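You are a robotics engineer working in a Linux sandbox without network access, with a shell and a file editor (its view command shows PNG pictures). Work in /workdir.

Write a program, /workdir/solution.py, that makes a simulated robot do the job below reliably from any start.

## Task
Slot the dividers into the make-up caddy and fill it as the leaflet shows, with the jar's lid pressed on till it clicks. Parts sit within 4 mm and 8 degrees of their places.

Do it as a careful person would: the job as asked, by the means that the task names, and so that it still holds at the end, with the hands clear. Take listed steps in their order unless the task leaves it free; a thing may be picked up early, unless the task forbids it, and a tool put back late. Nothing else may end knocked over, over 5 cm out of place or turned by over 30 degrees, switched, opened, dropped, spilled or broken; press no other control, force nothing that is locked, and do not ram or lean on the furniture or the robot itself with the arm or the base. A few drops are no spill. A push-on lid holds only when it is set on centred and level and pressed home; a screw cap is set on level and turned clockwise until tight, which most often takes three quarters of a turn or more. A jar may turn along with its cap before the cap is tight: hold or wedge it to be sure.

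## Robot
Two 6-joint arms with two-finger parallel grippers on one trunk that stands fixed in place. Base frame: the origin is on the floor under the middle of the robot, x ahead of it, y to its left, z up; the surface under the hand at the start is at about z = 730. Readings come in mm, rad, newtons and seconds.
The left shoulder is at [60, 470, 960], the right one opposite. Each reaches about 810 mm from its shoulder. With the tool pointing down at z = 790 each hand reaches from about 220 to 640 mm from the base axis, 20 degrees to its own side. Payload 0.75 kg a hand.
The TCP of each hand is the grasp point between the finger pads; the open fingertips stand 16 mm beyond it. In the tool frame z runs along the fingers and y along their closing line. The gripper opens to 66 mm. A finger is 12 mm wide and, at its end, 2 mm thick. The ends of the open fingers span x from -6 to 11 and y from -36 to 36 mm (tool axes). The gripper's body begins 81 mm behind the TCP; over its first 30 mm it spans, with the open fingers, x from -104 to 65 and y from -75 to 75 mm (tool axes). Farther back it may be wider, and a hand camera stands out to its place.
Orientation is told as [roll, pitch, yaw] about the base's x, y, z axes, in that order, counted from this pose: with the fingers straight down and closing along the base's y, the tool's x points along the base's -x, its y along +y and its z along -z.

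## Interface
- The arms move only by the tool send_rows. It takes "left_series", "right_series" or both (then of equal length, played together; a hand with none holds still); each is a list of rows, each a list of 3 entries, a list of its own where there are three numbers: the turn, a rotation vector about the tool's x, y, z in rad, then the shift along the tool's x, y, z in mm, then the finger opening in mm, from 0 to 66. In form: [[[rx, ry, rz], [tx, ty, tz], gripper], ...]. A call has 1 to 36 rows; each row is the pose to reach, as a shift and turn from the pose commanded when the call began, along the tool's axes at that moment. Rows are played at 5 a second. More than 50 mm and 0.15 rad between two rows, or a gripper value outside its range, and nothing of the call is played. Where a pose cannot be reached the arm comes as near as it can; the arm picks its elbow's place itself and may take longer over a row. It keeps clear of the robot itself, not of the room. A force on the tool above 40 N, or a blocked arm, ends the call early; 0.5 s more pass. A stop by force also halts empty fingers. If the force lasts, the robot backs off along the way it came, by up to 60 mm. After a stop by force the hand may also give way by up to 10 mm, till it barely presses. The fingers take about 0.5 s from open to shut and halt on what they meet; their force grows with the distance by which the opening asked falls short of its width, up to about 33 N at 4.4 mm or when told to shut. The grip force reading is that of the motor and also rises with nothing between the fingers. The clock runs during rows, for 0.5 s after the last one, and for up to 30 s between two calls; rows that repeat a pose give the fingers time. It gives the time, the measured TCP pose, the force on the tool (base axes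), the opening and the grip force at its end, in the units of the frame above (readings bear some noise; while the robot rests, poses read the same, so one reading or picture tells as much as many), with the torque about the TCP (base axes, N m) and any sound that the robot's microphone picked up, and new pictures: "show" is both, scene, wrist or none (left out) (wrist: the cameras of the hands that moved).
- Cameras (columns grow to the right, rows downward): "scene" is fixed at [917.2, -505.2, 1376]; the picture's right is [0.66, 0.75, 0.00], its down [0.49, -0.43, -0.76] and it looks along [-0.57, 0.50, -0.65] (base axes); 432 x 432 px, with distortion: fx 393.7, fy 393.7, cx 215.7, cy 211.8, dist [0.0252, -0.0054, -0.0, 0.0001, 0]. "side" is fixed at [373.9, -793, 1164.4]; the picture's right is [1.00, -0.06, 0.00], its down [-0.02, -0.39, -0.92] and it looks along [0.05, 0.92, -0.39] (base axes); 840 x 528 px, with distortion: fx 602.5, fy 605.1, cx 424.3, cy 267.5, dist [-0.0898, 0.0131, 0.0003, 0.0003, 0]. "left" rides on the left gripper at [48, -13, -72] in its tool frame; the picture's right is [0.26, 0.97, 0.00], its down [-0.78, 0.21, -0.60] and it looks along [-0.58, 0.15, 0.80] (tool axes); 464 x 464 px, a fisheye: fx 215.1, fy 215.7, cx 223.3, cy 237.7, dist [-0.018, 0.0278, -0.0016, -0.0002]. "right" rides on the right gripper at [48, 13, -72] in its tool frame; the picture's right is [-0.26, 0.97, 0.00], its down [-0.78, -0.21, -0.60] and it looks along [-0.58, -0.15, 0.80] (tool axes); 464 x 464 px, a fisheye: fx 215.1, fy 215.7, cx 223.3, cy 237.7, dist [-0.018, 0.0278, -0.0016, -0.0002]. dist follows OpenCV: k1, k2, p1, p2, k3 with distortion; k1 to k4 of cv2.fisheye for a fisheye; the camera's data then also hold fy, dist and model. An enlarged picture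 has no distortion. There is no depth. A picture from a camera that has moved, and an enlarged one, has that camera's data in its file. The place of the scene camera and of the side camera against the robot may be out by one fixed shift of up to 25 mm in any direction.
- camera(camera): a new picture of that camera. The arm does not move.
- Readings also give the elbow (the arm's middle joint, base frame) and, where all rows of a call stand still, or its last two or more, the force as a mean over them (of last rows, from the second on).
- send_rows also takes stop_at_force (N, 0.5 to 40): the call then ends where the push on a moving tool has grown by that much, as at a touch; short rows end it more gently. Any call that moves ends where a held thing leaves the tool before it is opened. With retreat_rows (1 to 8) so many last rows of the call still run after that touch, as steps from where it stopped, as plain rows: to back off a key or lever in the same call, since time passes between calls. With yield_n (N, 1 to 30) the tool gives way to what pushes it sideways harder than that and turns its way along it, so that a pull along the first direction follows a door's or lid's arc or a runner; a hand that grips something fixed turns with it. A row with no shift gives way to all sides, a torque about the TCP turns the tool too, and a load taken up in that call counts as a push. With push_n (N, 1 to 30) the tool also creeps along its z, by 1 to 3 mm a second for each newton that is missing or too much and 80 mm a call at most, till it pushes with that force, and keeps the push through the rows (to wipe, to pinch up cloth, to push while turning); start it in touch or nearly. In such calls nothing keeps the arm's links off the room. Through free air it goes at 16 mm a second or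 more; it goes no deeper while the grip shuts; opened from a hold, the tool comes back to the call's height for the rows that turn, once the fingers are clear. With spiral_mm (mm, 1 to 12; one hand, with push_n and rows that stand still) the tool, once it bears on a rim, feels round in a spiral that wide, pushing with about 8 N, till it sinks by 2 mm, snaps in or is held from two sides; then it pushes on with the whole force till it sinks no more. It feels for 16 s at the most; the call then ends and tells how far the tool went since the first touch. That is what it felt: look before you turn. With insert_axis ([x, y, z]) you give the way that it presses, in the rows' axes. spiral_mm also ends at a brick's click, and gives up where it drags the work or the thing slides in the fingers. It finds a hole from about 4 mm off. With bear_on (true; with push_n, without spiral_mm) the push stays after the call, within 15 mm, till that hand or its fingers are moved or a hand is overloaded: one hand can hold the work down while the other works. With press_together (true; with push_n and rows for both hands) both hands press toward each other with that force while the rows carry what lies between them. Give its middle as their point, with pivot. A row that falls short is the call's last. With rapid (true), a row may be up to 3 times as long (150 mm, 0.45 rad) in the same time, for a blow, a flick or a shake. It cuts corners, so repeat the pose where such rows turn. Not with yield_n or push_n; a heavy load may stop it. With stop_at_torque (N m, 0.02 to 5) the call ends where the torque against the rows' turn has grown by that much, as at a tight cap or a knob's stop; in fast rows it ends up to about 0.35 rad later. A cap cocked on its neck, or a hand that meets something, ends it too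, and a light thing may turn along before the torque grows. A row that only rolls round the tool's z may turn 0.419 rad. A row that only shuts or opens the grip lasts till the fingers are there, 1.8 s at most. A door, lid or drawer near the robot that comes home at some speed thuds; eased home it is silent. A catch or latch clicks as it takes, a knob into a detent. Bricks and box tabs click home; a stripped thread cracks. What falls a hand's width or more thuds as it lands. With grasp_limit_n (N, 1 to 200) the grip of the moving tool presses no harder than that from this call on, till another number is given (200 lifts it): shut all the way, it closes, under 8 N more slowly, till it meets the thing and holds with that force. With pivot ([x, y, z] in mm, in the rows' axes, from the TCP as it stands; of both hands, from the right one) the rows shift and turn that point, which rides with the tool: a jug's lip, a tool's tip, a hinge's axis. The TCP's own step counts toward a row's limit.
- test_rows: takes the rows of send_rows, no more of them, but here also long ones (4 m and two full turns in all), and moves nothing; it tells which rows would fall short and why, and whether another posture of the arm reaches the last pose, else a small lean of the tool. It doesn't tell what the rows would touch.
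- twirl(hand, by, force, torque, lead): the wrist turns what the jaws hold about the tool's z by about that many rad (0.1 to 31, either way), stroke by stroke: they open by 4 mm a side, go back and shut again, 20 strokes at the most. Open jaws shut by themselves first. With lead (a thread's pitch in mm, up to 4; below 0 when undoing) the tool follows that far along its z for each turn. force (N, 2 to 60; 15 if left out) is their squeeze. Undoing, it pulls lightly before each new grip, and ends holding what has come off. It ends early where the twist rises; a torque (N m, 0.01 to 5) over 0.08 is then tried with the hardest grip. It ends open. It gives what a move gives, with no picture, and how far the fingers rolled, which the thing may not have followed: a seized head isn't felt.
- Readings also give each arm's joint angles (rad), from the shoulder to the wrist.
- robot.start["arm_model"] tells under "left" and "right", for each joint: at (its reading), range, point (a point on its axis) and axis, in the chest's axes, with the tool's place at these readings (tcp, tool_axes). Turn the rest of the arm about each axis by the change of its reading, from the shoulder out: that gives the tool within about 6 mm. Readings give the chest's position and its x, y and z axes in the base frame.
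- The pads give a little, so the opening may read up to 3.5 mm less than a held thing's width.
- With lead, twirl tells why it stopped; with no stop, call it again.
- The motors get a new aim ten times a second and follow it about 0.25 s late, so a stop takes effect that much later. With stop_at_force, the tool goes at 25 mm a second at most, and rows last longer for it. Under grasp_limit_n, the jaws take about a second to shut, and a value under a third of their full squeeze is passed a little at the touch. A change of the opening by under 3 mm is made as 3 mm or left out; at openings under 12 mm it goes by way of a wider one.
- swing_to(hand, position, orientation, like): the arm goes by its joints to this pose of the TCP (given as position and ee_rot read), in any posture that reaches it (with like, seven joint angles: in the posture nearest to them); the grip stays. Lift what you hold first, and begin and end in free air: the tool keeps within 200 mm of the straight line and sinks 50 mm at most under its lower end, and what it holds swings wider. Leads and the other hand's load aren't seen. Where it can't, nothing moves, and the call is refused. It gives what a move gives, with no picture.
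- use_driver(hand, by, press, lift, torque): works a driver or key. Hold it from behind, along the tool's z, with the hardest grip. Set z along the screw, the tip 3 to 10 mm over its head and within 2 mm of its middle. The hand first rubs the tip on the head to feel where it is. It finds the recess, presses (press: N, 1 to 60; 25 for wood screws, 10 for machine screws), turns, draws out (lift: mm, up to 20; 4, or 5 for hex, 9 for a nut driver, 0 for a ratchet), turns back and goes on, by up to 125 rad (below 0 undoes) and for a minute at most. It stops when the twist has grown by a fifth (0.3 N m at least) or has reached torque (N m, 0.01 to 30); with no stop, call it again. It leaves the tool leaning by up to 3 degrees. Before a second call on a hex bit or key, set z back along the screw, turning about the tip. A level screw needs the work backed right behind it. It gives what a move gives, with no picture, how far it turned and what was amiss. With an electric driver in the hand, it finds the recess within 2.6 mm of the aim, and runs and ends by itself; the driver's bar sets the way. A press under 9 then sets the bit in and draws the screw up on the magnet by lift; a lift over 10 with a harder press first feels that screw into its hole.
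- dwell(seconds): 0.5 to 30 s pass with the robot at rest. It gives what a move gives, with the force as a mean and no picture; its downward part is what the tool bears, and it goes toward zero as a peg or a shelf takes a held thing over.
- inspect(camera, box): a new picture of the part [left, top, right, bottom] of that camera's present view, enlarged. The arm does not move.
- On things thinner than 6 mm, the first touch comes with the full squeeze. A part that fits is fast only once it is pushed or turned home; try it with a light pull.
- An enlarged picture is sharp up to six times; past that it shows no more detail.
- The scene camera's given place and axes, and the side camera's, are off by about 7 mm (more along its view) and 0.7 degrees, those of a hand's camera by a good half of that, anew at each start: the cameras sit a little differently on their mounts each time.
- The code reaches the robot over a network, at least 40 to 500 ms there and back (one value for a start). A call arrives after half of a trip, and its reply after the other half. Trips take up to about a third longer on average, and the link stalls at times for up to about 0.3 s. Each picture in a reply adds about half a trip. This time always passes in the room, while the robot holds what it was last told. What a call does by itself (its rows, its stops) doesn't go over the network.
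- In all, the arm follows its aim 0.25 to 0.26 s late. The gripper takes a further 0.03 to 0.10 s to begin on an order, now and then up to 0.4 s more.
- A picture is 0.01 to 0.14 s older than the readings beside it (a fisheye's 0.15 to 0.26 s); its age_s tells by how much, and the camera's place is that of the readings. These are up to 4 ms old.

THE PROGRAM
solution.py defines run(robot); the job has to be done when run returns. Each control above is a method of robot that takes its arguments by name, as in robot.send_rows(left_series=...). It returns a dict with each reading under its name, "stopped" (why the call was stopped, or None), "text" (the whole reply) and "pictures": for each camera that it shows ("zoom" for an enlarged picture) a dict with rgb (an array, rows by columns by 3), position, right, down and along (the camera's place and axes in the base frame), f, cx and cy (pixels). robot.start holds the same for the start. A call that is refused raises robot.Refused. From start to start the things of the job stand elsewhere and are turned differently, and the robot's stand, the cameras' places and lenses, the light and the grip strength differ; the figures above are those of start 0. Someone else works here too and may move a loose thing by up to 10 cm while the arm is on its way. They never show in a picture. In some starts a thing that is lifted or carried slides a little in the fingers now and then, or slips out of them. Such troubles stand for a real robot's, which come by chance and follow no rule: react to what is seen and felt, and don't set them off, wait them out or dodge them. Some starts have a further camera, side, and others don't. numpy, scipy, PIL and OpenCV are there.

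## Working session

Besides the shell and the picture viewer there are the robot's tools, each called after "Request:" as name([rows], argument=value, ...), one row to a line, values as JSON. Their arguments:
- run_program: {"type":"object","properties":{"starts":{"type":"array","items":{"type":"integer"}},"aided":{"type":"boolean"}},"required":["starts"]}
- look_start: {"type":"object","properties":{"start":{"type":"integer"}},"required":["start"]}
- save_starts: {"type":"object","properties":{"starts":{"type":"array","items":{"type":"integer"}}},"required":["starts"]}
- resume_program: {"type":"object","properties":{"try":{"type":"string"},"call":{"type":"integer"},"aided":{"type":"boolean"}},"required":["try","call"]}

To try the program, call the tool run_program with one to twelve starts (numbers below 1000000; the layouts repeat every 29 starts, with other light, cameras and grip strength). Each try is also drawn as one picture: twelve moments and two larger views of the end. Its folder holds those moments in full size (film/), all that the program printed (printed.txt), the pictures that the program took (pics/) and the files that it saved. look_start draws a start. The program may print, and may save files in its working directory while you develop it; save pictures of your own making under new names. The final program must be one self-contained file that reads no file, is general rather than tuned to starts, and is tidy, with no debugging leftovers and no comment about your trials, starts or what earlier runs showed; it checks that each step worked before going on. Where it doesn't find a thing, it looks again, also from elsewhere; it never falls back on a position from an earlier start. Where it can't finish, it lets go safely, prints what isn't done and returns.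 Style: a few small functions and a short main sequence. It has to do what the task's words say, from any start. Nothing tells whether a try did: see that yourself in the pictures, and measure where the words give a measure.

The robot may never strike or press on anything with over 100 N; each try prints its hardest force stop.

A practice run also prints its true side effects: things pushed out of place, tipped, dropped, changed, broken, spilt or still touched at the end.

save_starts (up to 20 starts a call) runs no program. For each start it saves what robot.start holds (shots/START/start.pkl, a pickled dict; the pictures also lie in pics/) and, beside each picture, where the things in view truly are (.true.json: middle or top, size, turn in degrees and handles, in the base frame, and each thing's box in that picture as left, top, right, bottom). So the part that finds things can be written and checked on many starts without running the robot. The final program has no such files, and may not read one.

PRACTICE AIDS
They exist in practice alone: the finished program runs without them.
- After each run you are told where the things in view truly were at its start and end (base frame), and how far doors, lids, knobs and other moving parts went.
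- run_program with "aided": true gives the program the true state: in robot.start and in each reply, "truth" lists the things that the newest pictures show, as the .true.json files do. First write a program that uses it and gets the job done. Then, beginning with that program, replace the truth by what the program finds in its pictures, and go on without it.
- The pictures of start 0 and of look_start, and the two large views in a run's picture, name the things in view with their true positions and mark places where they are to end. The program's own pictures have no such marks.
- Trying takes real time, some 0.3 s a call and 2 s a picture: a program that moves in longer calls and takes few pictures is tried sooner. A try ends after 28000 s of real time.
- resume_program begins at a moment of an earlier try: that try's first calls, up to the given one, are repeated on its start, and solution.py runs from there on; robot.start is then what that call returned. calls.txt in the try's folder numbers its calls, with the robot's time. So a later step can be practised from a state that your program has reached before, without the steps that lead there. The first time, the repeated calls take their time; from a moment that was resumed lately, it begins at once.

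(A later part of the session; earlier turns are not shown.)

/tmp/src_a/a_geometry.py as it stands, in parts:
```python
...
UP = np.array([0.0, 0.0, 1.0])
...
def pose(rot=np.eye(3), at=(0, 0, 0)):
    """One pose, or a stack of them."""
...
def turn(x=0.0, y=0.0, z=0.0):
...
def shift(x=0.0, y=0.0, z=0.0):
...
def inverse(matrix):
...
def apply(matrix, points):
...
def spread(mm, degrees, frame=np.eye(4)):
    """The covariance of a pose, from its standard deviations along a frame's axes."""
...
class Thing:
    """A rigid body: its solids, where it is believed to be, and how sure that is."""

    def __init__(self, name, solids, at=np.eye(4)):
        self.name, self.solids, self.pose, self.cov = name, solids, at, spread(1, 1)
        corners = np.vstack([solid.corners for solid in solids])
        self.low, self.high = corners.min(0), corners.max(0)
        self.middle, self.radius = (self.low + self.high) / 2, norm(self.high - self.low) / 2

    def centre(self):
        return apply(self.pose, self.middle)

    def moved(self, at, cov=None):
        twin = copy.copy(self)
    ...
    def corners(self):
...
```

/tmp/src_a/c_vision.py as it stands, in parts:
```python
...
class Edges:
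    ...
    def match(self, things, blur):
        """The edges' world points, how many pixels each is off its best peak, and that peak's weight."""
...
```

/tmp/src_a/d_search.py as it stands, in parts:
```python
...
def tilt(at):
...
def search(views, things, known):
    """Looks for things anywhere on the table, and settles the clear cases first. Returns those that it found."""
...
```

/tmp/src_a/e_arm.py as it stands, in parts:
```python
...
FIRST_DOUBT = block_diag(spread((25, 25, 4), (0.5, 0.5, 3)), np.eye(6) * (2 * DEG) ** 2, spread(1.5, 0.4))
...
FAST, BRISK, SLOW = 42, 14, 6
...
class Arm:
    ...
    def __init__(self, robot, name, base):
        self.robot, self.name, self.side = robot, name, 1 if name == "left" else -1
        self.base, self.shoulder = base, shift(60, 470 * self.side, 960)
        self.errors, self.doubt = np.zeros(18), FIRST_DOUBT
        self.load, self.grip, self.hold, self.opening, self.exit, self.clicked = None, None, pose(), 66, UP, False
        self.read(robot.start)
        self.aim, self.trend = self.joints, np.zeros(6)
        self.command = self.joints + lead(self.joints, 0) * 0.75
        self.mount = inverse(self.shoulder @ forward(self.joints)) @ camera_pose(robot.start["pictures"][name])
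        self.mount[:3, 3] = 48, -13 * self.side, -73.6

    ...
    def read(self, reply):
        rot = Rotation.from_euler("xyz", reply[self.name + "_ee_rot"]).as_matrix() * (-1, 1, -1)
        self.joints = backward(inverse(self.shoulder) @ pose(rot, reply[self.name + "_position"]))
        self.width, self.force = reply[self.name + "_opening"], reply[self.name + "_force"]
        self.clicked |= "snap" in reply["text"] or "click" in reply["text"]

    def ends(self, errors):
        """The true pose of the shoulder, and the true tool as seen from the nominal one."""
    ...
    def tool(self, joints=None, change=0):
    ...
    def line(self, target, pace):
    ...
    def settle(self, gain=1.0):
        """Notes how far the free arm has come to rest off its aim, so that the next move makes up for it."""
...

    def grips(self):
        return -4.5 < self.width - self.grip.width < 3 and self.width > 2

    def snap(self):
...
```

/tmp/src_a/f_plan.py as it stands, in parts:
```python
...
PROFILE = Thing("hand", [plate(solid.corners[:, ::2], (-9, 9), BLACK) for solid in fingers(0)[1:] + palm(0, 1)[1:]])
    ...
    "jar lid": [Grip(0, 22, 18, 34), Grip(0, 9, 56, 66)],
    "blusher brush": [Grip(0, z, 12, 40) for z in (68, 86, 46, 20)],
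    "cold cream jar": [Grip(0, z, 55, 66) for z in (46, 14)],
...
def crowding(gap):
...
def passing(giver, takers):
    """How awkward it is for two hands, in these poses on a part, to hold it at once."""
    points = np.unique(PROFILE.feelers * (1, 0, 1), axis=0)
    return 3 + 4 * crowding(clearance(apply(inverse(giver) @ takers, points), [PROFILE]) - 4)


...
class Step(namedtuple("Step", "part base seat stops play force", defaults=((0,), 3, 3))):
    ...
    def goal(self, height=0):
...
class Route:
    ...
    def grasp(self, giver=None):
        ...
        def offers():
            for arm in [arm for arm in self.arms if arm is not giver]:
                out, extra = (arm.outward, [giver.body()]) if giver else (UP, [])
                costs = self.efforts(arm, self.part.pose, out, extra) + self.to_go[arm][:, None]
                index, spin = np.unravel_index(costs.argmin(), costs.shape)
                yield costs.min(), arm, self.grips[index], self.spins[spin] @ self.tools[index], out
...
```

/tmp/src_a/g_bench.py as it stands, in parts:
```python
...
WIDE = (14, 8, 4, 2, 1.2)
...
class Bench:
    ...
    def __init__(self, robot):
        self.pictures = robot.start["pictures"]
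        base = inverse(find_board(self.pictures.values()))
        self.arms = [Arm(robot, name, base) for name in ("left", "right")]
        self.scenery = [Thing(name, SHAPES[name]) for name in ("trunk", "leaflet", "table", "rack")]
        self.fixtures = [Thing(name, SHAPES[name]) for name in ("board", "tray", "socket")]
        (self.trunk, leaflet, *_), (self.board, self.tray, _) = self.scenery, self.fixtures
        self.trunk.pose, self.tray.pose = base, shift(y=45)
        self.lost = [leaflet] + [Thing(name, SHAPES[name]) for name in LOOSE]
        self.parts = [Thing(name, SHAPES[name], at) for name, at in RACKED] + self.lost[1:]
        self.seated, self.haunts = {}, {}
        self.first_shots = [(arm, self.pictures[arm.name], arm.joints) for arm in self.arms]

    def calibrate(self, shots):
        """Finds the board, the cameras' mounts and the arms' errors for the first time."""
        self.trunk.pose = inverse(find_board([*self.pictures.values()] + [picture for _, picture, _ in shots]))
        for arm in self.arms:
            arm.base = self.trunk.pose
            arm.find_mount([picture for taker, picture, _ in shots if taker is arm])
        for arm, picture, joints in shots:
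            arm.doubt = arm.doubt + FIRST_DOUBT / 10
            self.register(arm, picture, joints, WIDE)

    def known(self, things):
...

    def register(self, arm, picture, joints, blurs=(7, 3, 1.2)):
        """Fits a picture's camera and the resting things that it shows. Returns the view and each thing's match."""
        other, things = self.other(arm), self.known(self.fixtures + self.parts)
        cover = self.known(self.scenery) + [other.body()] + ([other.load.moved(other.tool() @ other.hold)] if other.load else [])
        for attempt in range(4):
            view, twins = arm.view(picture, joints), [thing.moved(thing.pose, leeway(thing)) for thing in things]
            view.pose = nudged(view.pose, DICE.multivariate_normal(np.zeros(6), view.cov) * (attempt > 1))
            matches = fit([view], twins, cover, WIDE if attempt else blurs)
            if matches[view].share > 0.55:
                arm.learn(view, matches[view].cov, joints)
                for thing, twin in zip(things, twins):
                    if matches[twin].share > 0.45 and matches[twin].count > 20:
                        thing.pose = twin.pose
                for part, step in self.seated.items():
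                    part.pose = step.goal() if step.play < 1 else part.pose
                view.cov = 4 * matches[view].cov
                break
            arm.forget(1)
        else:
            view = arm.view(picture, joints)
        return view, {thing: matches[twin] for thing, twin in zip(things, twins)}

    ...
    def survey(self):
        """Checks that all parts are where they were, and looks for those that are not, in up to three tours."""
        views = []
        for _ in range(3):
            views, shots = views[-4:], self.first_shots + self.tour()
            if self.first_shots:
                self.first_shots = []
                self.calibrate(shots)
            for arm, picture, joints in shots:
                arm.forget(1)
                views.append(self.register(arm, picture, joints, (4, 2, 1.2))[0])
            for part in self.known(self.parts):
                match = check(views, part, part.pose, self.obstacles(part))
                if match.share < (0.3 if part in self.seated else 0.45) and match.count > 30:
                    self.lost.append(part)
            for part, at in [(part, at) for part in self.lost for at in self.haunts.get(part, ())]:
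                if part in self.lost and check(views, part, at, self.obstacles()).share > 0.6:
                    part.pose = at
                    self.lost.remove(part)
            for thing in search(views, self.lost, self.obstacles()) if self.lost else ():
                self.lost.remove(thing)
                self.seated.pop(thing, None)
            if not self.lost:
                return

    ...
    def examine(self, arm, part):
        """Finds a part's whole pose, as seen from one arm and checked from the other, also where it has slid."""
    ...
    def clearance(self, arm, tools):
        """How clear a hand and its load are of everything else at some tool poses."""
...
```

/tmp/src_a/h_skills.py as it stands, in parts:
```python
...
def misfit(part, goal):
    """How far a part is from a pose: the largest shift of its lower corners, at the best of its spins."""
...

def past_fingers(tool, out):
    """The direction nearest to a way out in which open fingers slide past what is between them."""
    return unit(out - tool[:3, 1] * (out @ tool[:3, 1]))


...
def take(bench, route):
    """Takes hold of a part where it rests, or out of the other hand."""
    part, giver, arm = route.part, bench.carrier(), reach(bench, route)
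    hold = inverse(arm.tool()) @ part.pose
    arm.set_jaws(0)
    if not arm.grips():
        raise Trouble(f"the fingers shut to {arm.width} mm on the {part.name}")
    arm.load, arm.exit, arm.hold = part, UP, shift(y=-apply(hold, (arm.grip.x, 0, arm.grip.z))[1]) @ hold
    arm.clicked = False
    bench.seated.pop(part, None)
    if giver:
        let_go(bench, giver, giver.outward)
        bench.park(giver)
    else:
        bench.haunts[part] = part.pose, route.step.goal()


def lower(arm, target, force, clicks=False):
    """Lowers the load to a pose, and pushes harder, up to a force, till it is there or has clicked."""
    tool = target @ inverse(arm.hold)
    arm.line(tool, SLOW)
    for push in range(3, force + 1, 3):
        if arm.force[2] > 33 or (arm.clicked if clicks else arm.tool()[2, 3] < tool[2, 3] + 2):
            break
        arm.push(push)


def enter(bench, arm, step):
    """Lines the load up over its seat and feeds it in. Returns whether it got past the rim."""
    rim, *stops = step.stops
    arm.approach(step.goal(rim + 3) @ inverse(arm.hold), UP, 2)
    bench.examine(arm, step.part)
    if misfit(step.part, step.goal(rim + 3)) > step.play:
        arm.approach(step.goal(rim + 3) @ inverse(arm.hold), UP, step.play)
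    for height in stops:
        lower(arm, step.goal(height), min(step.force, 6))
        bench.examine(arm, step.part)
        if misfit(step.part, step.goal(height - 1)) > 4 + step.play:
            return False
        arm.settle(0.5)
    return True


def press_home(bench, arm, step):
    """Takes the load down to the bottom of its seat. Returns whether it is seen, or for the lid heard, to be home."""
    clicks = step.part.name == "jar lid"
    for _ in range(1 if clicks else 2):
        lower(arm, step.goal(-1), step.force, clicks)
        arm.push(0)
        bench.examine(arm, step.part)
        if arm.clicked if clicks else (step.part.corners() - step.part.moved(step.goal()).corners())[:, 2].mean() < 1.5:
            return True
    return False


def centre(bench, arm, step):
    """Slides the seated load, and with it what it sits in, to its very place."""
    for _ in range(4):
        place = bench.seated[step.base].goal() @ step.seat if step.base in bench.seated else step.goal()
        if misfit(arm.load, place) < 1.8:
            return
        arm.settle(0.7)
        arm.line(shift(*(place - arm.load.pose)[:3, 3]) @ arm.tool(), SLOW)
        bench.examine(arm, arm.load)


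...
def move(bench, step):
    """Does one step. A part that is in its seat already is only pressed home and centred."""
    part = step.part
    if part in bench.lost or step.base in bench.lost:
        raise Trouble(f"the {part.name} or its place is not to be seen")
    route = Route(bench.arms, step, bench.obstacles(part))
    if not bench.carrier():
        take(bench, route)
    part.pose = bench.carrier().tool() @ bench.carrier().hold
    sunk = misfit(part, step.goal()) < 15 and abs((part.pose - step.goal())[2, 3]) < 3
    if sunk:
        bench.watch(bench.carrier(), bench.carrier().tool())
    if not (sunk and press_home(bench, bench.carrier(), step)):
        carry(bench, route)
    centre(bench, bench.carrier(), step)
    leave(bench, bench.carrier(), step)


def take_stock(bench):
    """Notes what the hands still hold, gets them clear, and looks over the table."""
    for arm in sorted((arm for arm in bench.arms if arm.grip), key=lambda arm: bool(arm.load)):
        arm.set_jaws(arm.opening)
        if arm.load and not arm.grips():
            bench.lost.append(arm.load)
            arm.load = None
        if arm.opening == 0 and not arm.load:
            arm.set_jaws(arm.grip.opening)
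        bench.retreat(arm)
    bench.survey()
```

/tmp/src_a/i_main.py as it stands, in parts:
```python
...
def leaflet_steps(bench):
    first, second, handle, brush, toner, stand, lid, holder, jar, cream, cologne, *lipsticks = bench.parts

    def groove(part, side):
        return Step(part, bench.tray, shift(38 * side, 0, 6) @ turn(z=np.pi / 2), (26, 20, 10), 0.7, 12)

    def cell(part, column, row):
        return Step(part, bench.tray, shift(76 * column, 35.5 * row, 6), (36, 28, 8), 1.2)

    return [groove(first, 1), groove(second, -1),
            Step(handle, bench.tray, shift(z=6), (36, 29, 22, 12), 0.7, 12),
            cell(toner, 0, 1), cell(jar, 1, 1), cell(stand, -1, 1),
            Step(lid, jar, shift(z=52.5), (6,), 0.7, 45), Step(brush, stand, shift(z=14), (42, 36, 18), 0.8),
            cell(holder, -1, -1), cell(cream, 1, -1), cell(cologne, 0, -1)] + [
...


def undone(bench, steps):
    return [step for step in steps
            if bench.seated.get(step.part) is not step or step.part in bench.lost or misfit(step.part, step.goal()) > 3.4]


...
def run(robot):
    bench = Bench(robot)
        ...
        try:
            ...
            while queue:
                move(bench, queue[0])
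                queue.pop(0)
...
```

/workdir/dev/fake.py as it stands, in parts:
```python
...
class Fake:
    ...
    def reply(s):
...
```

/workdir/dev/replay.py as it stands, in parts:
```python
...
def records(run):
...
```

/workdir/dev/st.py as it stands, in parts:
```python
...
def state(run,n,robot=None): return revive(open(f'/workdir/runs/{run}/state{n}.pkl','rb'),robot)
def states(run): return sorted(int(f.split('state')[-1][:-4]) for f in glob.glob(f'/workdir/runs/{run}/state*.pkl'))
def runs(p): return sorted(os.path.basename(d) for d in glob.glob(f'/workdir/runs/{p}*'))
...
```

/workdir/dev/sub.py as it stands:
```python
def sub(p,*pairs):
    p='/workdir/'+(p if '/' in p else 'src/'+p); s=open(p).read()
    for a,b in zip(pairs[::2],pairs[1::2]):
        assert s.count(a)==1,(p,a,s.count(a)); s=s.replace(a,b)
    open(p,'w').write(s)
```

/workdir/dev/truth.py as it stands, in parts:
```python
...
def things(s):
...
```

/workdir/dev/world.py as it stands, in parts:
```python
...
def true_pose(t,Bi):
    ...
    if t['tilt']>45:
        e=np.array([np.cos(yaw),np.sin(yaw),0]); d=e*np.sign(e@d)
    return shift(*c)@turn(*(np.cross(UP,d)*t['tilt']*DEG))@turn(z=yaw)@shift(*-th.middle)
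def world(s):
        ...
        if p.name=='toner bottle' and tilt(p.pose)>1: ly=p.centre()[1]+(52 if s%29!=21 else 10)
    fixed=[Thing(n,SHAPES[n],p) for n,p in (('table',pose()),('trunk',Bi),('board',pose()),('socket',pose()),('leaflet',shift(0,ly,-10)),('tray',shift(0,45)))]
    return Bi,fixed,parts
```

```bash
cd /workdir/dev; python - <<'E'
import glob,re
from collections import Counter
C=Counter()
for f in glob.glob('/workdir/runs/013_*/log.txt'):
    L=[l for l in open(f) if ' look ' not in l]; part=None; seg=[]
    for l in L:
        if 'MOVE' in l: part=l.split('MOVE ')[1].split(' to')[0]
        if ' next ' in l or 'HOME' in l: seg=[]
        elif 'ENTER' in l:
            s=''.join('p' if re.search(r' [lr] 3r ',x) else 'E' if 'exam' in x else 'm' for x in seg)
            for m in re.finditer(r'(p+)E',s):
                last=m.end()==len(s); ok=not(last and 'False' in l)
                C[part,len(m[1]),ok]+=1
            C[part,'enter','True' in l]+=1
            seg=[]
        else: seg.append(l)
for k in sorted(C,key=str): print(k,C[k])
E
```

```text
('blusher brush', 'enter', True) 11
('blusher brush', 1, True) 1
('brush stand', 'enter', True) 12
('brush stand', 1, True) 2
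('cold cream jar', 'enter', True) 10
('cologne bottle', 'enter', True) 10
('cologne bottle', 1, True) 4
('cotton pad jar', 'enter', True) 12
('gold lipstick', 'enter', False) 5
('gold lipstick', 'enter', True) 58
('gold lipstick', 2, False) 5
('handle divider', 'enter', False) 9
('handle divider', 'enter', True) 12
('handle divider', 1, False) 3
('handle divider', 1, True) 11
('handle divider', 2, False) 5
('handle divider', 2, True) 1
('jar lid', 'enter', True) 12
('lipstick holder', 'enter', True) 11
('short divider', 'enter', False) 8
('short divider', 'enter', True) 24
('short divider', 1, False) 1
('short divider', 1, True) 5
('short divider', 2, False) 5
('short divider', 2, True) 1
('toner bottle', 'enter', False) 1
('toner bottle', 'enter', True) 12
('toner bottle', 1, False) 1
('toner bottle', 1, True) 2
```

```bash
cd /workdir/dev; python - <<'E'
from sub import sub
sub('g_bench.py','''        for arm, picture, joints in shots:
            arm.doubt = arm.doubt + FIRST_DOUBT / 10
            self.register(arm, picture, joints, WIDE)
''','''        views = []
        for arm, picture, joints in shots:
            arm.doubt = arm.doubt + FIRST_DOUBT / 10
            views.append(self.register(arm, picture, joints, WIDE)[0])
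        left, right = [arm.ends(arm.errors)[0][:2, 3] for arm in self.arms]
        self.trunk.pose = shift(*(left + right) / 2, -BOARD_TOP) @ turn(z=np.arctan2(*(right - left) * (1, -1))) @ shift(-60)
        self.trunk.cov = spread((8, 0.1, 0.1), (0.01, 0.01, 1), self.trunk.pose)
        fit(views, [self.trunk], [self.table, self.board], WIDE[1:])
''','''"""Finds the board, the cameras' mounts and the arms' errors for the first time."""''','''"""Finds the board, the cameras' mounts, the arms' errors and the robot's trunk for the first time."""''',
'(self.trunk, leaflet, *_), (','(self.trunk, leaflet, self.table, _), (',
'''    def register(self''','''    def place(self, step):
        """Where a step's part belongs in the tray, even if the part that it sits in is a little off."""
        return self.seated[step.base].goal() @ step.seat if step.base in self.seated else step.goal()

    def register(self''')
sub('f_plan.py','for z in (68, 86, 46, 20)','for z in (68, 90, 58, 46, 20)',
'''    points = np.unique(PROFILE.feelers * (1, 0, 1), axis=0)
    return 3 + 4 * crowding(clearance(apply(inverse(giver) @ takers, points), [PROFILE]) - 4)
''','''    takers, points = inverse(giver) @ takers, np.unique(PROFILE.feelers * (1, 0, 1), axis=0)
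    costs = 3 + 4 * crowding(clearance(apply(takers, points), [PROFILE]) - 7)
    return np.where(np.abs(takers[..., 1, 1]) > 0.98, costs, np.inf)
''','to hold it at once."""','to hold it at once. They must shut the same way."""',
'''                index, spin = np.unravel''','''                costs += passing(inverse(giver.hold), self.spins @ self.tools[:, None]) if giver else 0
                index, spin = np.unravel''')
sub('e_arm.py','''    def grips(self):
        return -4.5 < self.width - self.grip.width < 3 and self.width > 2
''','''    def grips(self, excess=3):
        return -4.5 < self.width - self.grip.width < excess and self.width > 2
''')
sub('h_skills.py','if arm.load and not arm.grips():','if arm.load and not arm.grips(66):',
'''def past_fingers''','''def proud(part, goal):
    """How far each corner of a part stands above where it would be at a pose."""
    return (part.corners() - part.moved(goal).corners())[:, 2]


def past_fingers''',
'''        lower(arm, step.goal(height), min(step.force, 6))
        bench.examine(arm, step.part)
        if misfit(step.part, step.goal(height - 1)) > 4 + step.play:
''','''        lower(arm, step.goal(height), 3)
        bench.examine(arm, step.part)
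        if proud(step.part, step.goal(height)).max() > 3.2 + step.play or misfit(step.part, step.goal(height)) > 12:
''',
'(step.part.corners() - step.part.moved(step.goal()).corners())[:, 2].mean() < 1.5','proud(step.part, step.goal()).mean() < 1.5',
'''        place = bench.seated[step.base].goal() @ step.seat if step.base in bench.seated else step.goal()
        if misfit(arm.load, place) < 1.8:
            return
        arm.settle(0.7)
        arm.line(shift(*(place - arm.load.pose)[:3, 3]) @ arm.tool(), SLOW)
''','''        if misfit(arm.load, bench.place(step)) < max(1.6, step.play):
            return
        arm.settle(0.7)
        arm.line(shift(*(bench.place(step) - arm.load.pose)[:3, 3]) @ arm.tool(), SLOW)
''')
sub('i_main.py','(36, 29, 22, 12)','(36, 30, 20, 12)')
E
grep -h DONE ../runs/013_*/log.txt | sed -E 's/^\[[^]]*\] //' | python -c "
import sys,re,numpy as np
from collections import defaultdict
D=defaultdict(list)
for l in sys.stdin:
    m=re.match(r'DONE (.*) in (.*?) \[(.*?)\]',l)
    if m[2]!='board': D[m[1]].append(np.hypot(*map(float,m[3].split()[:2])))
for k,v in D.items(): print(k,np.round(sorted(v),1))
"; ./lc.sh 013_start1 520 570
```

```text
short divider [0.2 0.2 0.2 0.3 0.3 0.3 0.4 0.4 0.4 0.4 0.5 0.5 0.6 0.6 0.6 0.6 0.7 0.7
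 0.7 0.7 0.8 1.  1.1 1.1]
handle divider [0.2 0.2 0.3 0.4 0.4 0.5 0.5 0.7 0.7 0.8 0.8 0.9]
toner bottle [0.3 0.4 0.6 0.9 1.  1.1 1.3 1.6 1.8 1.9 2.  2. ]
cotton pad jar [0.3 0.4 0.6 0.7 1.  1.1 1.1 1.1 1.2 1.7 1.7 1.7]
brush stand [0.4 0.5 0.6 0.6 0.8 1.5 1.7 1.9 2.  2.1 2.4 2.6]
jar lid [0.1 0.1 0.2 0.3 0.3 0.4 0.4 0.4 0.4 0.5 1.1 1.5]
blusher brush [0.2 0.5 0.6 0.6 0.6 0.8 0.8 0.9 0.9 1.1 1.3]
lipstick holder [0.2 0.5 0.6 0.7 0.7 0.8 1.  1.3 1.4 1.4 1.5]
cold cream jar [0.4 0.8 0.9 0.9 1.  1.2 1.4 1.5 1.8 2.1 2.5]
cologne bottle [0.4 0.6 0.9 0.9 1.  1.  1.3 1.3 1.7 2.2]
gold lipstick [0.1 0.2 0.2 0.4 0.5 0.5 0.5 0.5 0.6 0.6 0.6 0.6 0.6 0.7 0.7 0.7 0.8 0.8
 0.8 0.8 0.8 0.8 0.8 0.8 0.8 0.9 0.9 0.9 0.9 1.  1.  1.1 1.1 1.2 1.2 1.3]
520 exam 0.52/60 0.56/87 [-71. 86.1 20.3] tilt [0.3 0.2] yaw -0.9
520 HOME True
521 r 3r at [-64.1 81.5 112.] off [-0.3 0.5 -0.4] F [4.1 3.7 3.2] w 40.3
522 r 13r at [-65.7 83.3 194.6] off [-1.7 1.3 2.6] F [-0.4 -1.2 -6.3] w 40.3
524 exam 0.95/83 0.89/97 [-70.4 86.3 20.2] tilt [0.2 0.] yaw -0.9
524 DONE blusher brush in brush stand [-0.6 0.7 0.] tray [3.4 48.5]
524 MOVE lipstick holder to tray
524 grasp lipstick holder cost 3.6 left Grip(x=0, z=44, width=58, opening=66) lean 8
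525 r 27r at [488.2 38.3 294.7] off [-0.3 1.7 4.7] F [7.1 1.5 1.] w 40.3
526 l 21r at [-194.7 -138.4 91.8] off [0.4 -0.4 -2.5] F [1.1 -1.1 5.2] w 66.0
528 l 6r at [-193.8 -137.4 84.4] off [0.7 -0.6 0.] F [1.3 -1.8 4.2] w 66.0
529 l 5r at [-195.4 -136.3 54.4] off [-0.9 0.6 0.1] F [1.2 -0.8 4.8] w 66.0
531 l 3r at [-195.4 -135.9 54.4] off [-1. 0.7 -0.1] F [2.6 -2.8 14.2] w 57.0
532 l 6r at [-195.1 -135.6 74.6] off [0.4 0.2 0.3] F [-1.4 0.5 -8.5] w 57.0
532 next goal cost 2.6 [-73.3 14.2 6.]
533 l 25r at [-74.1 18.4 183.4] off [-0.9 1.4 -3.1] F [2.5 -0.9 3.9] w 57.0
534 r 24r at [43.7 -111.5 198.2] off [2.1 0.3 -2.1] F [-2. -7. -0.8] w 66.0
537 exam 0.93/350 0.92/464 [-74.3 16. 129.5] tilt [0.1 0.2] yaw -1.0
538 l 13r at [-72.6 16.6 100.] off [0.4 -0.4 0.4] F [3.1 -0.8 3.4] w 57.0
540 exam 0.92/363 0.86/410 [-72.8 14.2 45.3] tilt [-0.1 -0.3] yaw -0.8
541 l 5r at [-73. 16.2 89.] off [0.1 -0.6 0.3] F [1.8 -1.9 3.] w 57.0
543 exam 0.91/366 0.90/385 [-73.1 13.4 34.2] tilt [0.2 0.2] yaw -0.8
544 l 7r at [-71.9 16.8 68.6] off [1.4 -0.1 -0.] F [1.8 -2.7 3.2] w 57.0
546 exam 0.92/346 0.98/320 [-72.2 13.7 13.7] tilt [0.1 0.2] yaw -1.1
546 ENTER True
547 l 4r at [-71.9 17.3 60.7] off [1.2 0.4 1.1] F [1. -2.2 4.4] w 57.0
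548 l 3r at [-71.8 17.3 60.7] off [1.3 0.4 1.1] F [1.6 -2.3 5.3] w 57.0
550 exam 0.90/343 0.95/308 [-71.5 14.7 5.8] tilt [-0.3 -0.2] yaw -0.8
550 HOME True
551 l 3r at [-72.4 16.6 59.] off [0.7 -0.2 -0.4] F [-2.7 1.2 2.3] w 66.0
552 l 8r at [-72.7 16.6 99.] off [-0.3 0. -0.1] F [-0.9 1.3 -5.6] w 66.0
554 exam 0.94/270 0.96/377 [-71.5 14.5 6.] tilt [-0.1 -0.] yaw -0.9
554 DONE lipstick holder in tray [1.4 0.5 -0.] tray [3.6 48.3]
554 MOVE cold cream jar to tray
554 grasp cold cream jar cost 2.1 right Grip(x=0, z=46, width=55, opening=66) lean 24
555 l 22r at [-381.2 -195. 292.4] off [-0.4 1.3 2.4] F [5.7 -1.3 3.] w 66.0
556 r 36r at [141. -129.9 254.6] off [-2.8 0.7 158.3] F [-7.4 -8.6 -2.8] w 66.0
557 r 13r at [143.3 -131.5 93.1] off [-0.5 -0.9 -3.3] F [1.3 2.1 3.1] w 66.0
559 r 7r at [144.3 -132. 85.3] off [0.6 -0.5 -1.] F [-0.5 1.2 3.2] w 66.0
560 r 5r at [143.8 -132.2 56.5] off [0. -0.8 0.2] F [2.3 2.4 3.2] w 66.0
562 r 3r at [144.1 -132.4 55.9] off [0.5 -0.6 -0.2] F [0.4 -1.1 7.8] w 53.6
563 r 16r at [143.6 -132. 165.4] off [-0.5 0.4 -0.5] F [-0.7 -1.6 -7.9] w 53.6
563 next goal cost 1.0 [79. 11.6 6.]
564 r 36r at [79.8 12. 174.4] off [0.2 1. 6.1] F [1.1 1.8 2.4] w 53.6
565 r 2r at [79.8 11.8 168.4] off [0.3 0.8 0.1] F [2.4 2.3 1.7] w 53.6
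566 l 26r at [-92.8 3.3 203.5] off [-1.5 -2.7 0.2] F [-8.1 3.3 -0.5] w 66.0
569 exam 0.57/195 0.69/295 [80.6 14.1 114.1] tilt [1.3 0.4] yaw -0.8
570 r 10r at [77.3 8.6 98.7] off [0. -0.3 -1.4] F [0. 1.6 2.3] w 53.6
```

```bash
cd /workdir/dev; python - <<'E'
from st import *
for r in runs('013')[:12]:
    R=records(r)
    for i,(n,kw,rep) in enumerate(R):
        if 'heard' in rep['text'] and 'snap' in rep['text']:
            o=[]
            for j in range(i-5,i+4):
                tr={t['name']:t for t in R[j][2].get('truth',[])}
                a='left' if 'left_series' in kw else 'right'
                if 'jar lid' in tr and 'cotton pad jar' in tr: o.append(f"{R[j][0][0]}{'*' if j==i else ''} {tr['jar lid']['centre'][2]-tr['cotton pad jar']['centre'][2]:.1f}/{R[j][2][a+'_force'][2]:.0f}" if R[j][0]=='send_rows' else R[j][0][0])
            print(r,i,n,*o,sep=' | ')
E
```

```text
013_start0 | 264 | send_rows | s 46.0/3 | s 41.0/5 | s 38.0/7 | s 37.0/11 | s 37.0/14 | s* 36.0/15 | s 37.0/4 | c | i
013_start1 | 479 | send_rows | s 38.0/5 | s 37.0/9 | s 37.0/12 | s 37.0/13 | s 37.0/15 | s* 36.0/23 | s 36.0/5 | c | i
013_start11 | 345 | send_rows | s 37.0/14 | s 37.0/16 | s 37.0/17 | s 37.0/19 | s 37.0/23 | s* 36.0/25 | s 36.0/6 | c | i
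013_start17 | 265 | send_rows | s 38.0/8 | s 37.0/12 | s 37.0/15 | s 37.0/16 | s 37.0/19 | s* 36.0/20 | s 37.0/5 | c | i
013_start2 | 277 | send_rows | s 38.0/8 | s 38.0/12 | s 37.0/14 | s 37.0/16 | s 37.0/19 | s* 36.0/20 | s 37.0/5 | c | i
013_start20 | 278 | send_rows | s 47.0/4 | s 38.0/5 | s 38.0/7 | s 37.0/13 | s 37.0/15 | s* 36.0/16 | s 37.0/4 | c | i
013_start22 | 301 | send_rows | s 38.0/10 | s 37.0/12 | s 37.0/14 | s 37.0/18 | s 37.0/19 | s* 36.0/20 | s 37.0/5 | c | i
013_start3 | 324 | send_rows | s 46.0/4 | s 38.0/6 | s 37.0/13 | s 37.0/14 | s 37.0/15 | s* 36.0/19 | s 37.0/7 | c | i
013_start4 | 257 | send_rows | s 43.0/7 | s 42.0/10 | s 42.0/10 | s 42.0/15 | s 41.0/16 | s* 37.0/16 | s 37.0/5 | c | i
013_start5 | 357 | send_rows | s 45.0/4 | s 38.0/4 | s 38.0/7 | s 37.0/12 | s 37.0/14 | s* 36.0/15 | s 36.0/7 | c | i
013_start6 | 256 | send_rows | s 38.0/9 | s 38.0/10 | s 37.0/15 | s 37.0/18 | s 37.0/16 | s* 36.0/19 | s 36.0/7 | c | i
013_start7 | 331 | send_rows | s 38.0/8 | s 38.0/12 | s 37.0/13 | s 37.0/17 | s 37.0/20 | s* 36.0/19 | s 37.0/3 | c | i
```

```bash
cd /workdir/dev; python - <<'E'
from sub import sub
sub('a_geometry.py','''and how sure that is."""

''','''and how sure that is."""

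    clicked = False

''')
sub('e_arm.py','self.load, self.grip, self.hold, self.opening, self.exit, self.clicked = None, None, pose(), 66, UP, False','self.load, self.grip, self.hold, self.opening, self.exit = None, None, pose(), 66, UP',
'''        self.clicked |= "snap" in reply["text"] or "click" in reply["text"]
''','''        if self.load and ("snap" in reply["text"] or "click" in reply["text"]):
            self.load.clicked = True
''')
sub('h_skills.py','''    arm.clicked = False
''','','(arm.clicked if clicks else arm.tool()','(arm.load.clicked if clicks else arm.tool()','if arm.clicked if clicks else proud','if step.part.clicked if clicks else proud',
'''def take_stock''','''def complete(bench, step):
    """Does one step, and takes hold again where the part has come to rest off its place."""
    for tolerance in (2.5, 3, 3):
        move(bench, step)
        if misfit(step.part, bench.place(step)) < max(tolerance, 2 * step.play):
            return


def take_stock''','"""Does one step. A part that','"""Takes a part to its seat. One that')
sub('i_main.py','''    return [step for step in steps
            if bench.seated.get(step.part) is not step or step.part in bench.lost or misfit(step.part, step.goal()) > 3.4]
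''','''    """The steps whose part is not in its place. A part that bears others is judged, and slid, by way of them."""
    bases = [step.base for step in bench.seated.values()]
    return [step for step in steps if bench.seated.get(step.part) is not step or step.part in bench.lost
            or step.part not in bases and misfit(step.part, bench.place(step)) > 3.4]
''','                move(bench, queue[0])','                complete(bench, queue[0])')
E
(python t21.py 0 2 4 6 9 14 25 19 > /tmp/a.txt &); python t21.py 3 10 12 13 18 26 27 28; sleep 5; cat /tmp/a.txt
```

```text
3 6s sum 46 ton r2:-110(8)~l0:24(6)
10 9s sum 142 gol^l0:16 | gol FAIL
12 18s sum 246 gol^l0:40 | sho l1:-8(7)~r0:48(7) | han l2:-8(6)~r0:48(6) | hol l0:16(6)<5> | gol FAIL | gol FAIL
13 9s sum 156 gol^r0:40 | gol^r0:8 | sho l1:-32(8)~r0:32(7) | sho l3:0(8)~r0:48(7) | han l2:-40(6)<4> | hol l0:-24(8)<6> | gol FAIL
18 4s sum 47 ton r2:-125(7)~l0:24(6)
26 5s sum 48 han l1:24(6) | gol r3:110(7)~l0:32(6)
27 6s sum 44 gol l1:56(9)_l0:24
28 9s sum 49 gol l1:110(11)~r3:-125(10)~l0:24(7)
0 4s sum 52 han l1:24(6) | blu r1:-48(8)~l0:64(9)
2 3s sum 47 blu r3:-56(8)~l1:56(7)
4 4s sum 52 cot r0:56(7)<5> | blu r3:-56(8)~l1:56(7)
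6 4s sum 46 blu r3:-56(8)~l1:56(7)
9 9s sum 150 gol^l0:16 | han l2:-32(7)~r0:40(6) | sta l0:48(6)<4> | blu r3:-56(7)~l1:56(7) | gol FAIL
14 5s sum 50 blu r3:-56(7)~l1:56(7) | gol l1:-56(8)
25 3s sum 52 blu r3:-56(7)~l1:56(7)
19 8s sum 153 gol^l0:48 | gol^l0:24 | han l2:-32(7)~r0:32(5) | sta FAIL | hol l0:16(5)<4> | gol r0:40(6)<5>
```

```bash
cd /workdir/dev; python - <<'E'
from world import *
np.set_printoptions(precision=0,suppress=True)
for s in (9,19,10,12,13):
    Bi,fixed,parts=world(s); B=inverse(Bi)
    print(s,'board',B[:3,3],np.degrees(np.arctan2(B[1,0],B[0,0])).round()+90,'shoulders',apply(Bi,(60,470,960)),apply(Bi,(60,-470,960)))
    for p in parts:
        c=apply(B,p.centre()); d=[norm(c[:2]-(60,y)) for y in (470,-470)]
        if min(d)>620 or tilt(p.pose)>.1: print('   ',p.name,p.centre(),'axis',p.pose[:3,2]*100,'dist',np.array(d))
E
ls ../shots/9 ../shots/9/pics; python sheet.py ../view/a.png 3 1.4 ../shots/{9,19,10,12,13}/pics/*scene.png
```

```text
9 board [476.  68. 740.] -32.0 shoulders [-117. -566.  220.] [677. -63. 220.]
    gold lipstick [-45. 173.  25.] axis [  0.   0. 100.] dist [743. 759.]
19 board [436. -15. 740.] -33.0 shoulders [-206. -577.  220.] [586. -72. 220.]
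    toner bottle [199. 250.  16.] axis [100.   6.   0.] dist [921. 503.]
    brush stand [-191.  175.   24.] axis [ 0. 28. 96.] dist [753. 815.]
    cologne bottle [384.   8.  37.] axis [26.  0. 97.] dist [831. 218.]
    gold lipstick [-264.  136.   35.] axis [  0.   0. 100.] dist [715. 875.]
10 board [417.  32. 740.] -2.0 shoulders [-426. -371.  220.] [ 513. -341.  220.]
    gold lipstick [ 14. 196.   0.] axis [-100.    7.    0.] dist [717. 733.]
12 board [439. -43. 740.] -5.0 shoulders [-479. -422.  220.] [ 458. -340.  220.]
    brush stand [-170.  131.   28.] axis [  0.   0. 100.] dist [633. 785.]
    gold lipstick [ 13. 196.   0.] axis [-100.    5.    0.] dist [789. 697.]
    gold lipstick [-104.  176.   25.] axis [  0.   0. 100.] dist [705. 763.]
    gold lipstick [-253.  196.    0.] axis [-100.    5.    0.] dist [658. 891.]
13 board [448. -71. 740.] -3.0 shoulders [-521. -414.  220.] [ 418. -368.  220.]
    brush stand [-215.  135.   28.] axis [  0.   0. 100.] dist [629. 808.]
    gold lipstick [ 53. 204.   0.] axis [-100.    0.   -0.] dist [844. 678.]
    gold lipstick [-48. 147.  35.] axis [  0.   0. 100.] dist [734. 694.]
../shots/9:
pics
start.pkl

../shots/9/pics:
000_left.json
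000_left.png
000_left.true.json
000_right.json
000_right.png
000_right.true.json
000_scene.json
000_scene.png
000_scene.true.json
000_side.json
000_side.png
000_side.true.json
```

View /workdir/view/a.png

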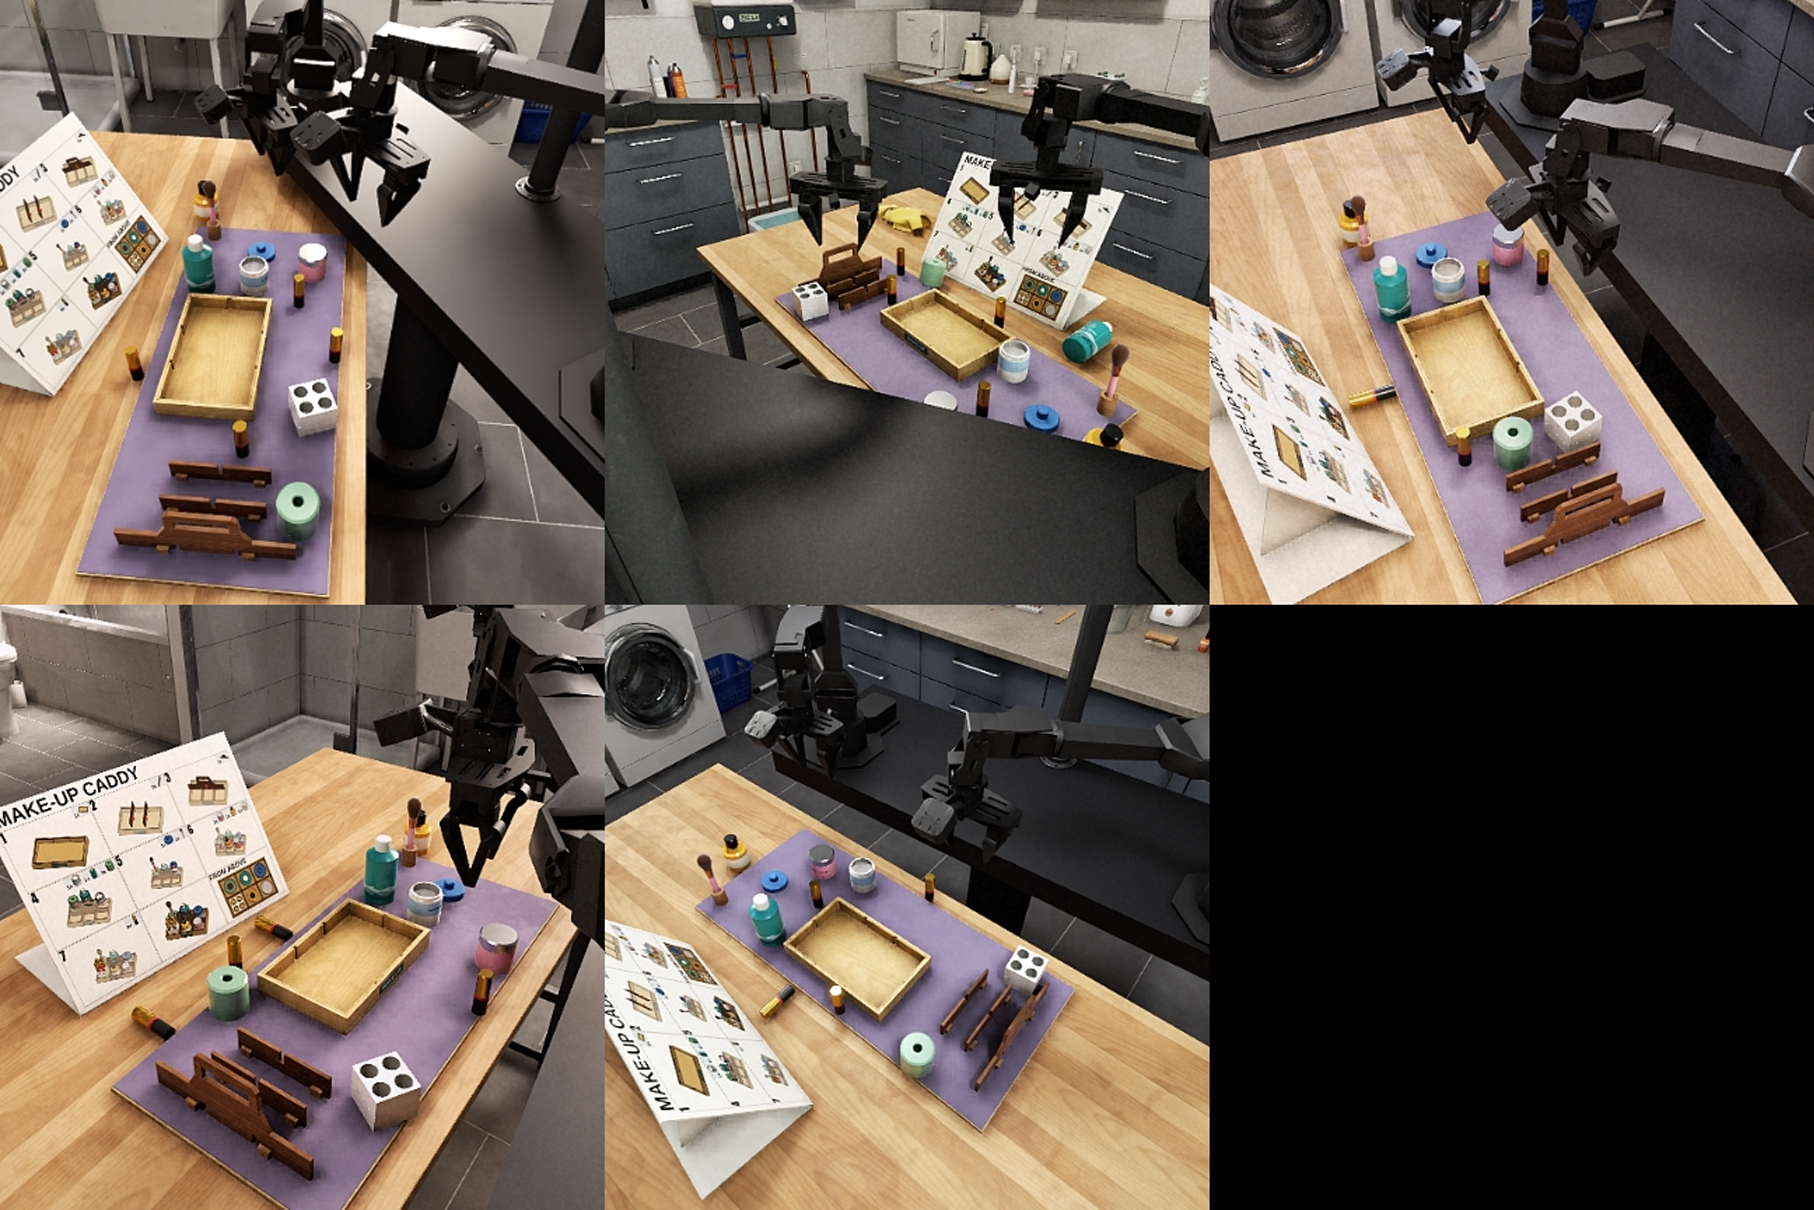

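```bash
cd /workdir/dev; python - <<'E'
from st import *
np.set_printoptions(precision=0,suppress=True)
for r in runs('013')+runs('012')+runs('010')+runs('009'):
    if not states(r): continue
    s=int(r.split('start')[1]); 
    try: b=state(r,states(r)[0])
    except Exception as e: print(r,e); continue
    Bi,fixed,parts=world(s)
    for p in b.parts:
        if tilt(p.pose)>1:
            q=min(parts,key=lambda q:norm(q.centre()-p.centre())); print(r,p.name,p.centre(),p.pose[:3,2]*100,q.centre(),q.pose[:3,2]*100, 'leaflet',b.scenery[1].pose[:3,3])
for s in range(29):
    Bi,fixed,parts=world(s)
    for p in parts:
        if tilt(p.pose)>1: print(s,p.name,p.centre(),p.pose[:3,2]*100)
print([t for t in truth.things(10) if t['tilt']>45])
E
```

```text
013_start20 toner bottle [ 93. 220.  16.] [-11.  99.  -0.] [ 93. 220.  17.] [99. 11.  2.] leaflet [ -7. 280. -10.]
013_start3 toner bottle [165. 259.  15.] [  2. 100.  -1.] [165. 258.  16.] [-100.    1.    0.] leaflet [-94. 277. -10.]
013_start5 gold lipstick [139. 195.  -1.] [ -1. 100.   0.] [138. 195.   0.] [100.   1.   0.] leaflet [-31. 270. -10.]
013_start7 toner bottle [177. 224.  14.] [  7. 100.  -0.] [177. 223.  16.] [-100.    7.    0.] leaflet [105. 279. -10.]
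013_start7 gold lipstick [-406.   11.   -3.] [-100.    6.    2.] [-405.    9.    0.] [  -7. -100.    0.] leaflet [105. 279. -10.]
3 toner bottle [165. 258.  16.] [-100.    1.    0.]
5 gold lipstick [138. 195.   0.] [100.   1.   0.]
7 toner bottle [177. 223.  16.] [-100.    7.    0.]
7 gold lipstick [-405.    9.    0.] [  -7. -100.    0.]
10 gold lipstick [ 14. 196.   0.] [-100.    7.    0.]
12 gold lipstick [ 13. 196.   0.] [-100.    5.    0.]
12 gold lipstick [-253.  196.    0.] [-100.    5.    0.]
13 gold lipstick [ 53. 204.   0.] [-100.    0.   -0.]
18 toner bottle [191. 221.  16.] [-99.  13.  -0.]
18 gold lipstick [-151.  203.    0.] [-100.    1.    0.]
19 toner bottle [199. 250.  16.] [100.   6.   0.]
20 toner bottle [ 93. 220.  17.] [99. 11.  2.]
21 toner bottle [161. 234.  37.] [91. 14. 39.]
26 gold lipstick [107. 202.   0.] [-100.    1.   -0.]
27 gold lipstick [-401.   74.    0.] [ -1. 100.   0.]
28 gold lipstick [-233.  195.    2.] [97. 24.  7.]
[{'name': 'gold lipstick', 'centre': [612.0, 12.0, 740.0], 'size': [20.0, 20.0, 70.0], 'yaw': 84.0, 'tilt': 90, 'foot_top_z': [728.0, 752.0], 'box': [132, 230, 146, 258]}]
```

```bash
cd /workdir/dev; python - <<'E'
from sub import sub
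sub('dev/world.py','e=np.array([np.cos(yaw),np.sin(yaw),0])','e=np.array([-np.sin(yaw),np.cos(yaw),0])','''    ly=260
    for p in parts:
        if p.name=='toner bottle' and tilt(p.pose)>1: ly=p.centre()[1]+(52 if s%29!=21 else 10)
''','''    lx,ly={3:(-94,277),7:(105,279),20:(-7,280),19:(-70,260),21:(0,244),18:(0,279)}.get(s%29,(0,260))
''','shift(0,ly,-10)','shift(lx,ly,-10)')
E
(python t21.py 3 5 7 10 12 13 > /tmp/a.txt &); python t21.py 18 19 20 21 26 27 28; sleep 10; cat /tmp/a.txt
```

```text
18 7s sum 50 ton r2:125(6)~l0:32(6) | gol l3:95(7)~r0:40(6)
19 8s sum 154 gol^l0:48 | gol^l0:24 | han l2:-32(7)~r0:32(5) | sta FAIL | hol l0:16(5)<4> | gol r0:40(6)<5>
20 5s sum 46 ton r2:125(6)~l0:24(6)
21 10s sum 78 ton^r2:95(6)~l0:32(5) | gol^r0:40 | gol^r0:40 | sho l1:-24(7)~r0:40(7) | sho l1:-24(8)~r0:40(7) | han l2:-24(6)~r0:40(6) | sta l0:56(7)<5> | hol l0:64(8)<6> | gol r1:16(7)_l0:32
26 5s sum 49 han l1:24(6) | gol r3:-95(9)~l1:24(6)
27 6s sum 44 gol l1:48(8)_l0:24
28 7s sum 49 gol l1:110(11)~r3:-125(10)~l0:24(6)
3 6s sum 44 ton r2:125(6)~l0:24(6)
5 4s sum 50 sho l3:-40(7) | gol r3:110(7)~l0:32(6)
7 3s sum 170 sho l1:-24(8)~r0:40(7) | sho l2:24(11)<5> | han l1:24(7)~r0:64(7) | ton r1:125(9)~FAIL | hol l0:64(8)<6> | gol r1:32(8)_l0:32
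10 9s sum 142 gol^l0:16 | gol FAIL
12 13s sum 162 gol^l0:40 | gol^l3:110(8)~r0:0(6) | sho l1:-8(7)~r0:48(7) | han l2:-8(6)~r0:48(6) | hol l0:16(6)<5> | gol FAIL | gol r1:-32(6)_l0:24
13 7s sum 67 gol^r3:125(8)~l0:16(5) | gol^r0:40 | sho l1:-32(8)~r0:32(7) | sho l3:0(8)~r0:48(7) | han l2:-40(6)<4> | hol l0:-24(8)<6>
```

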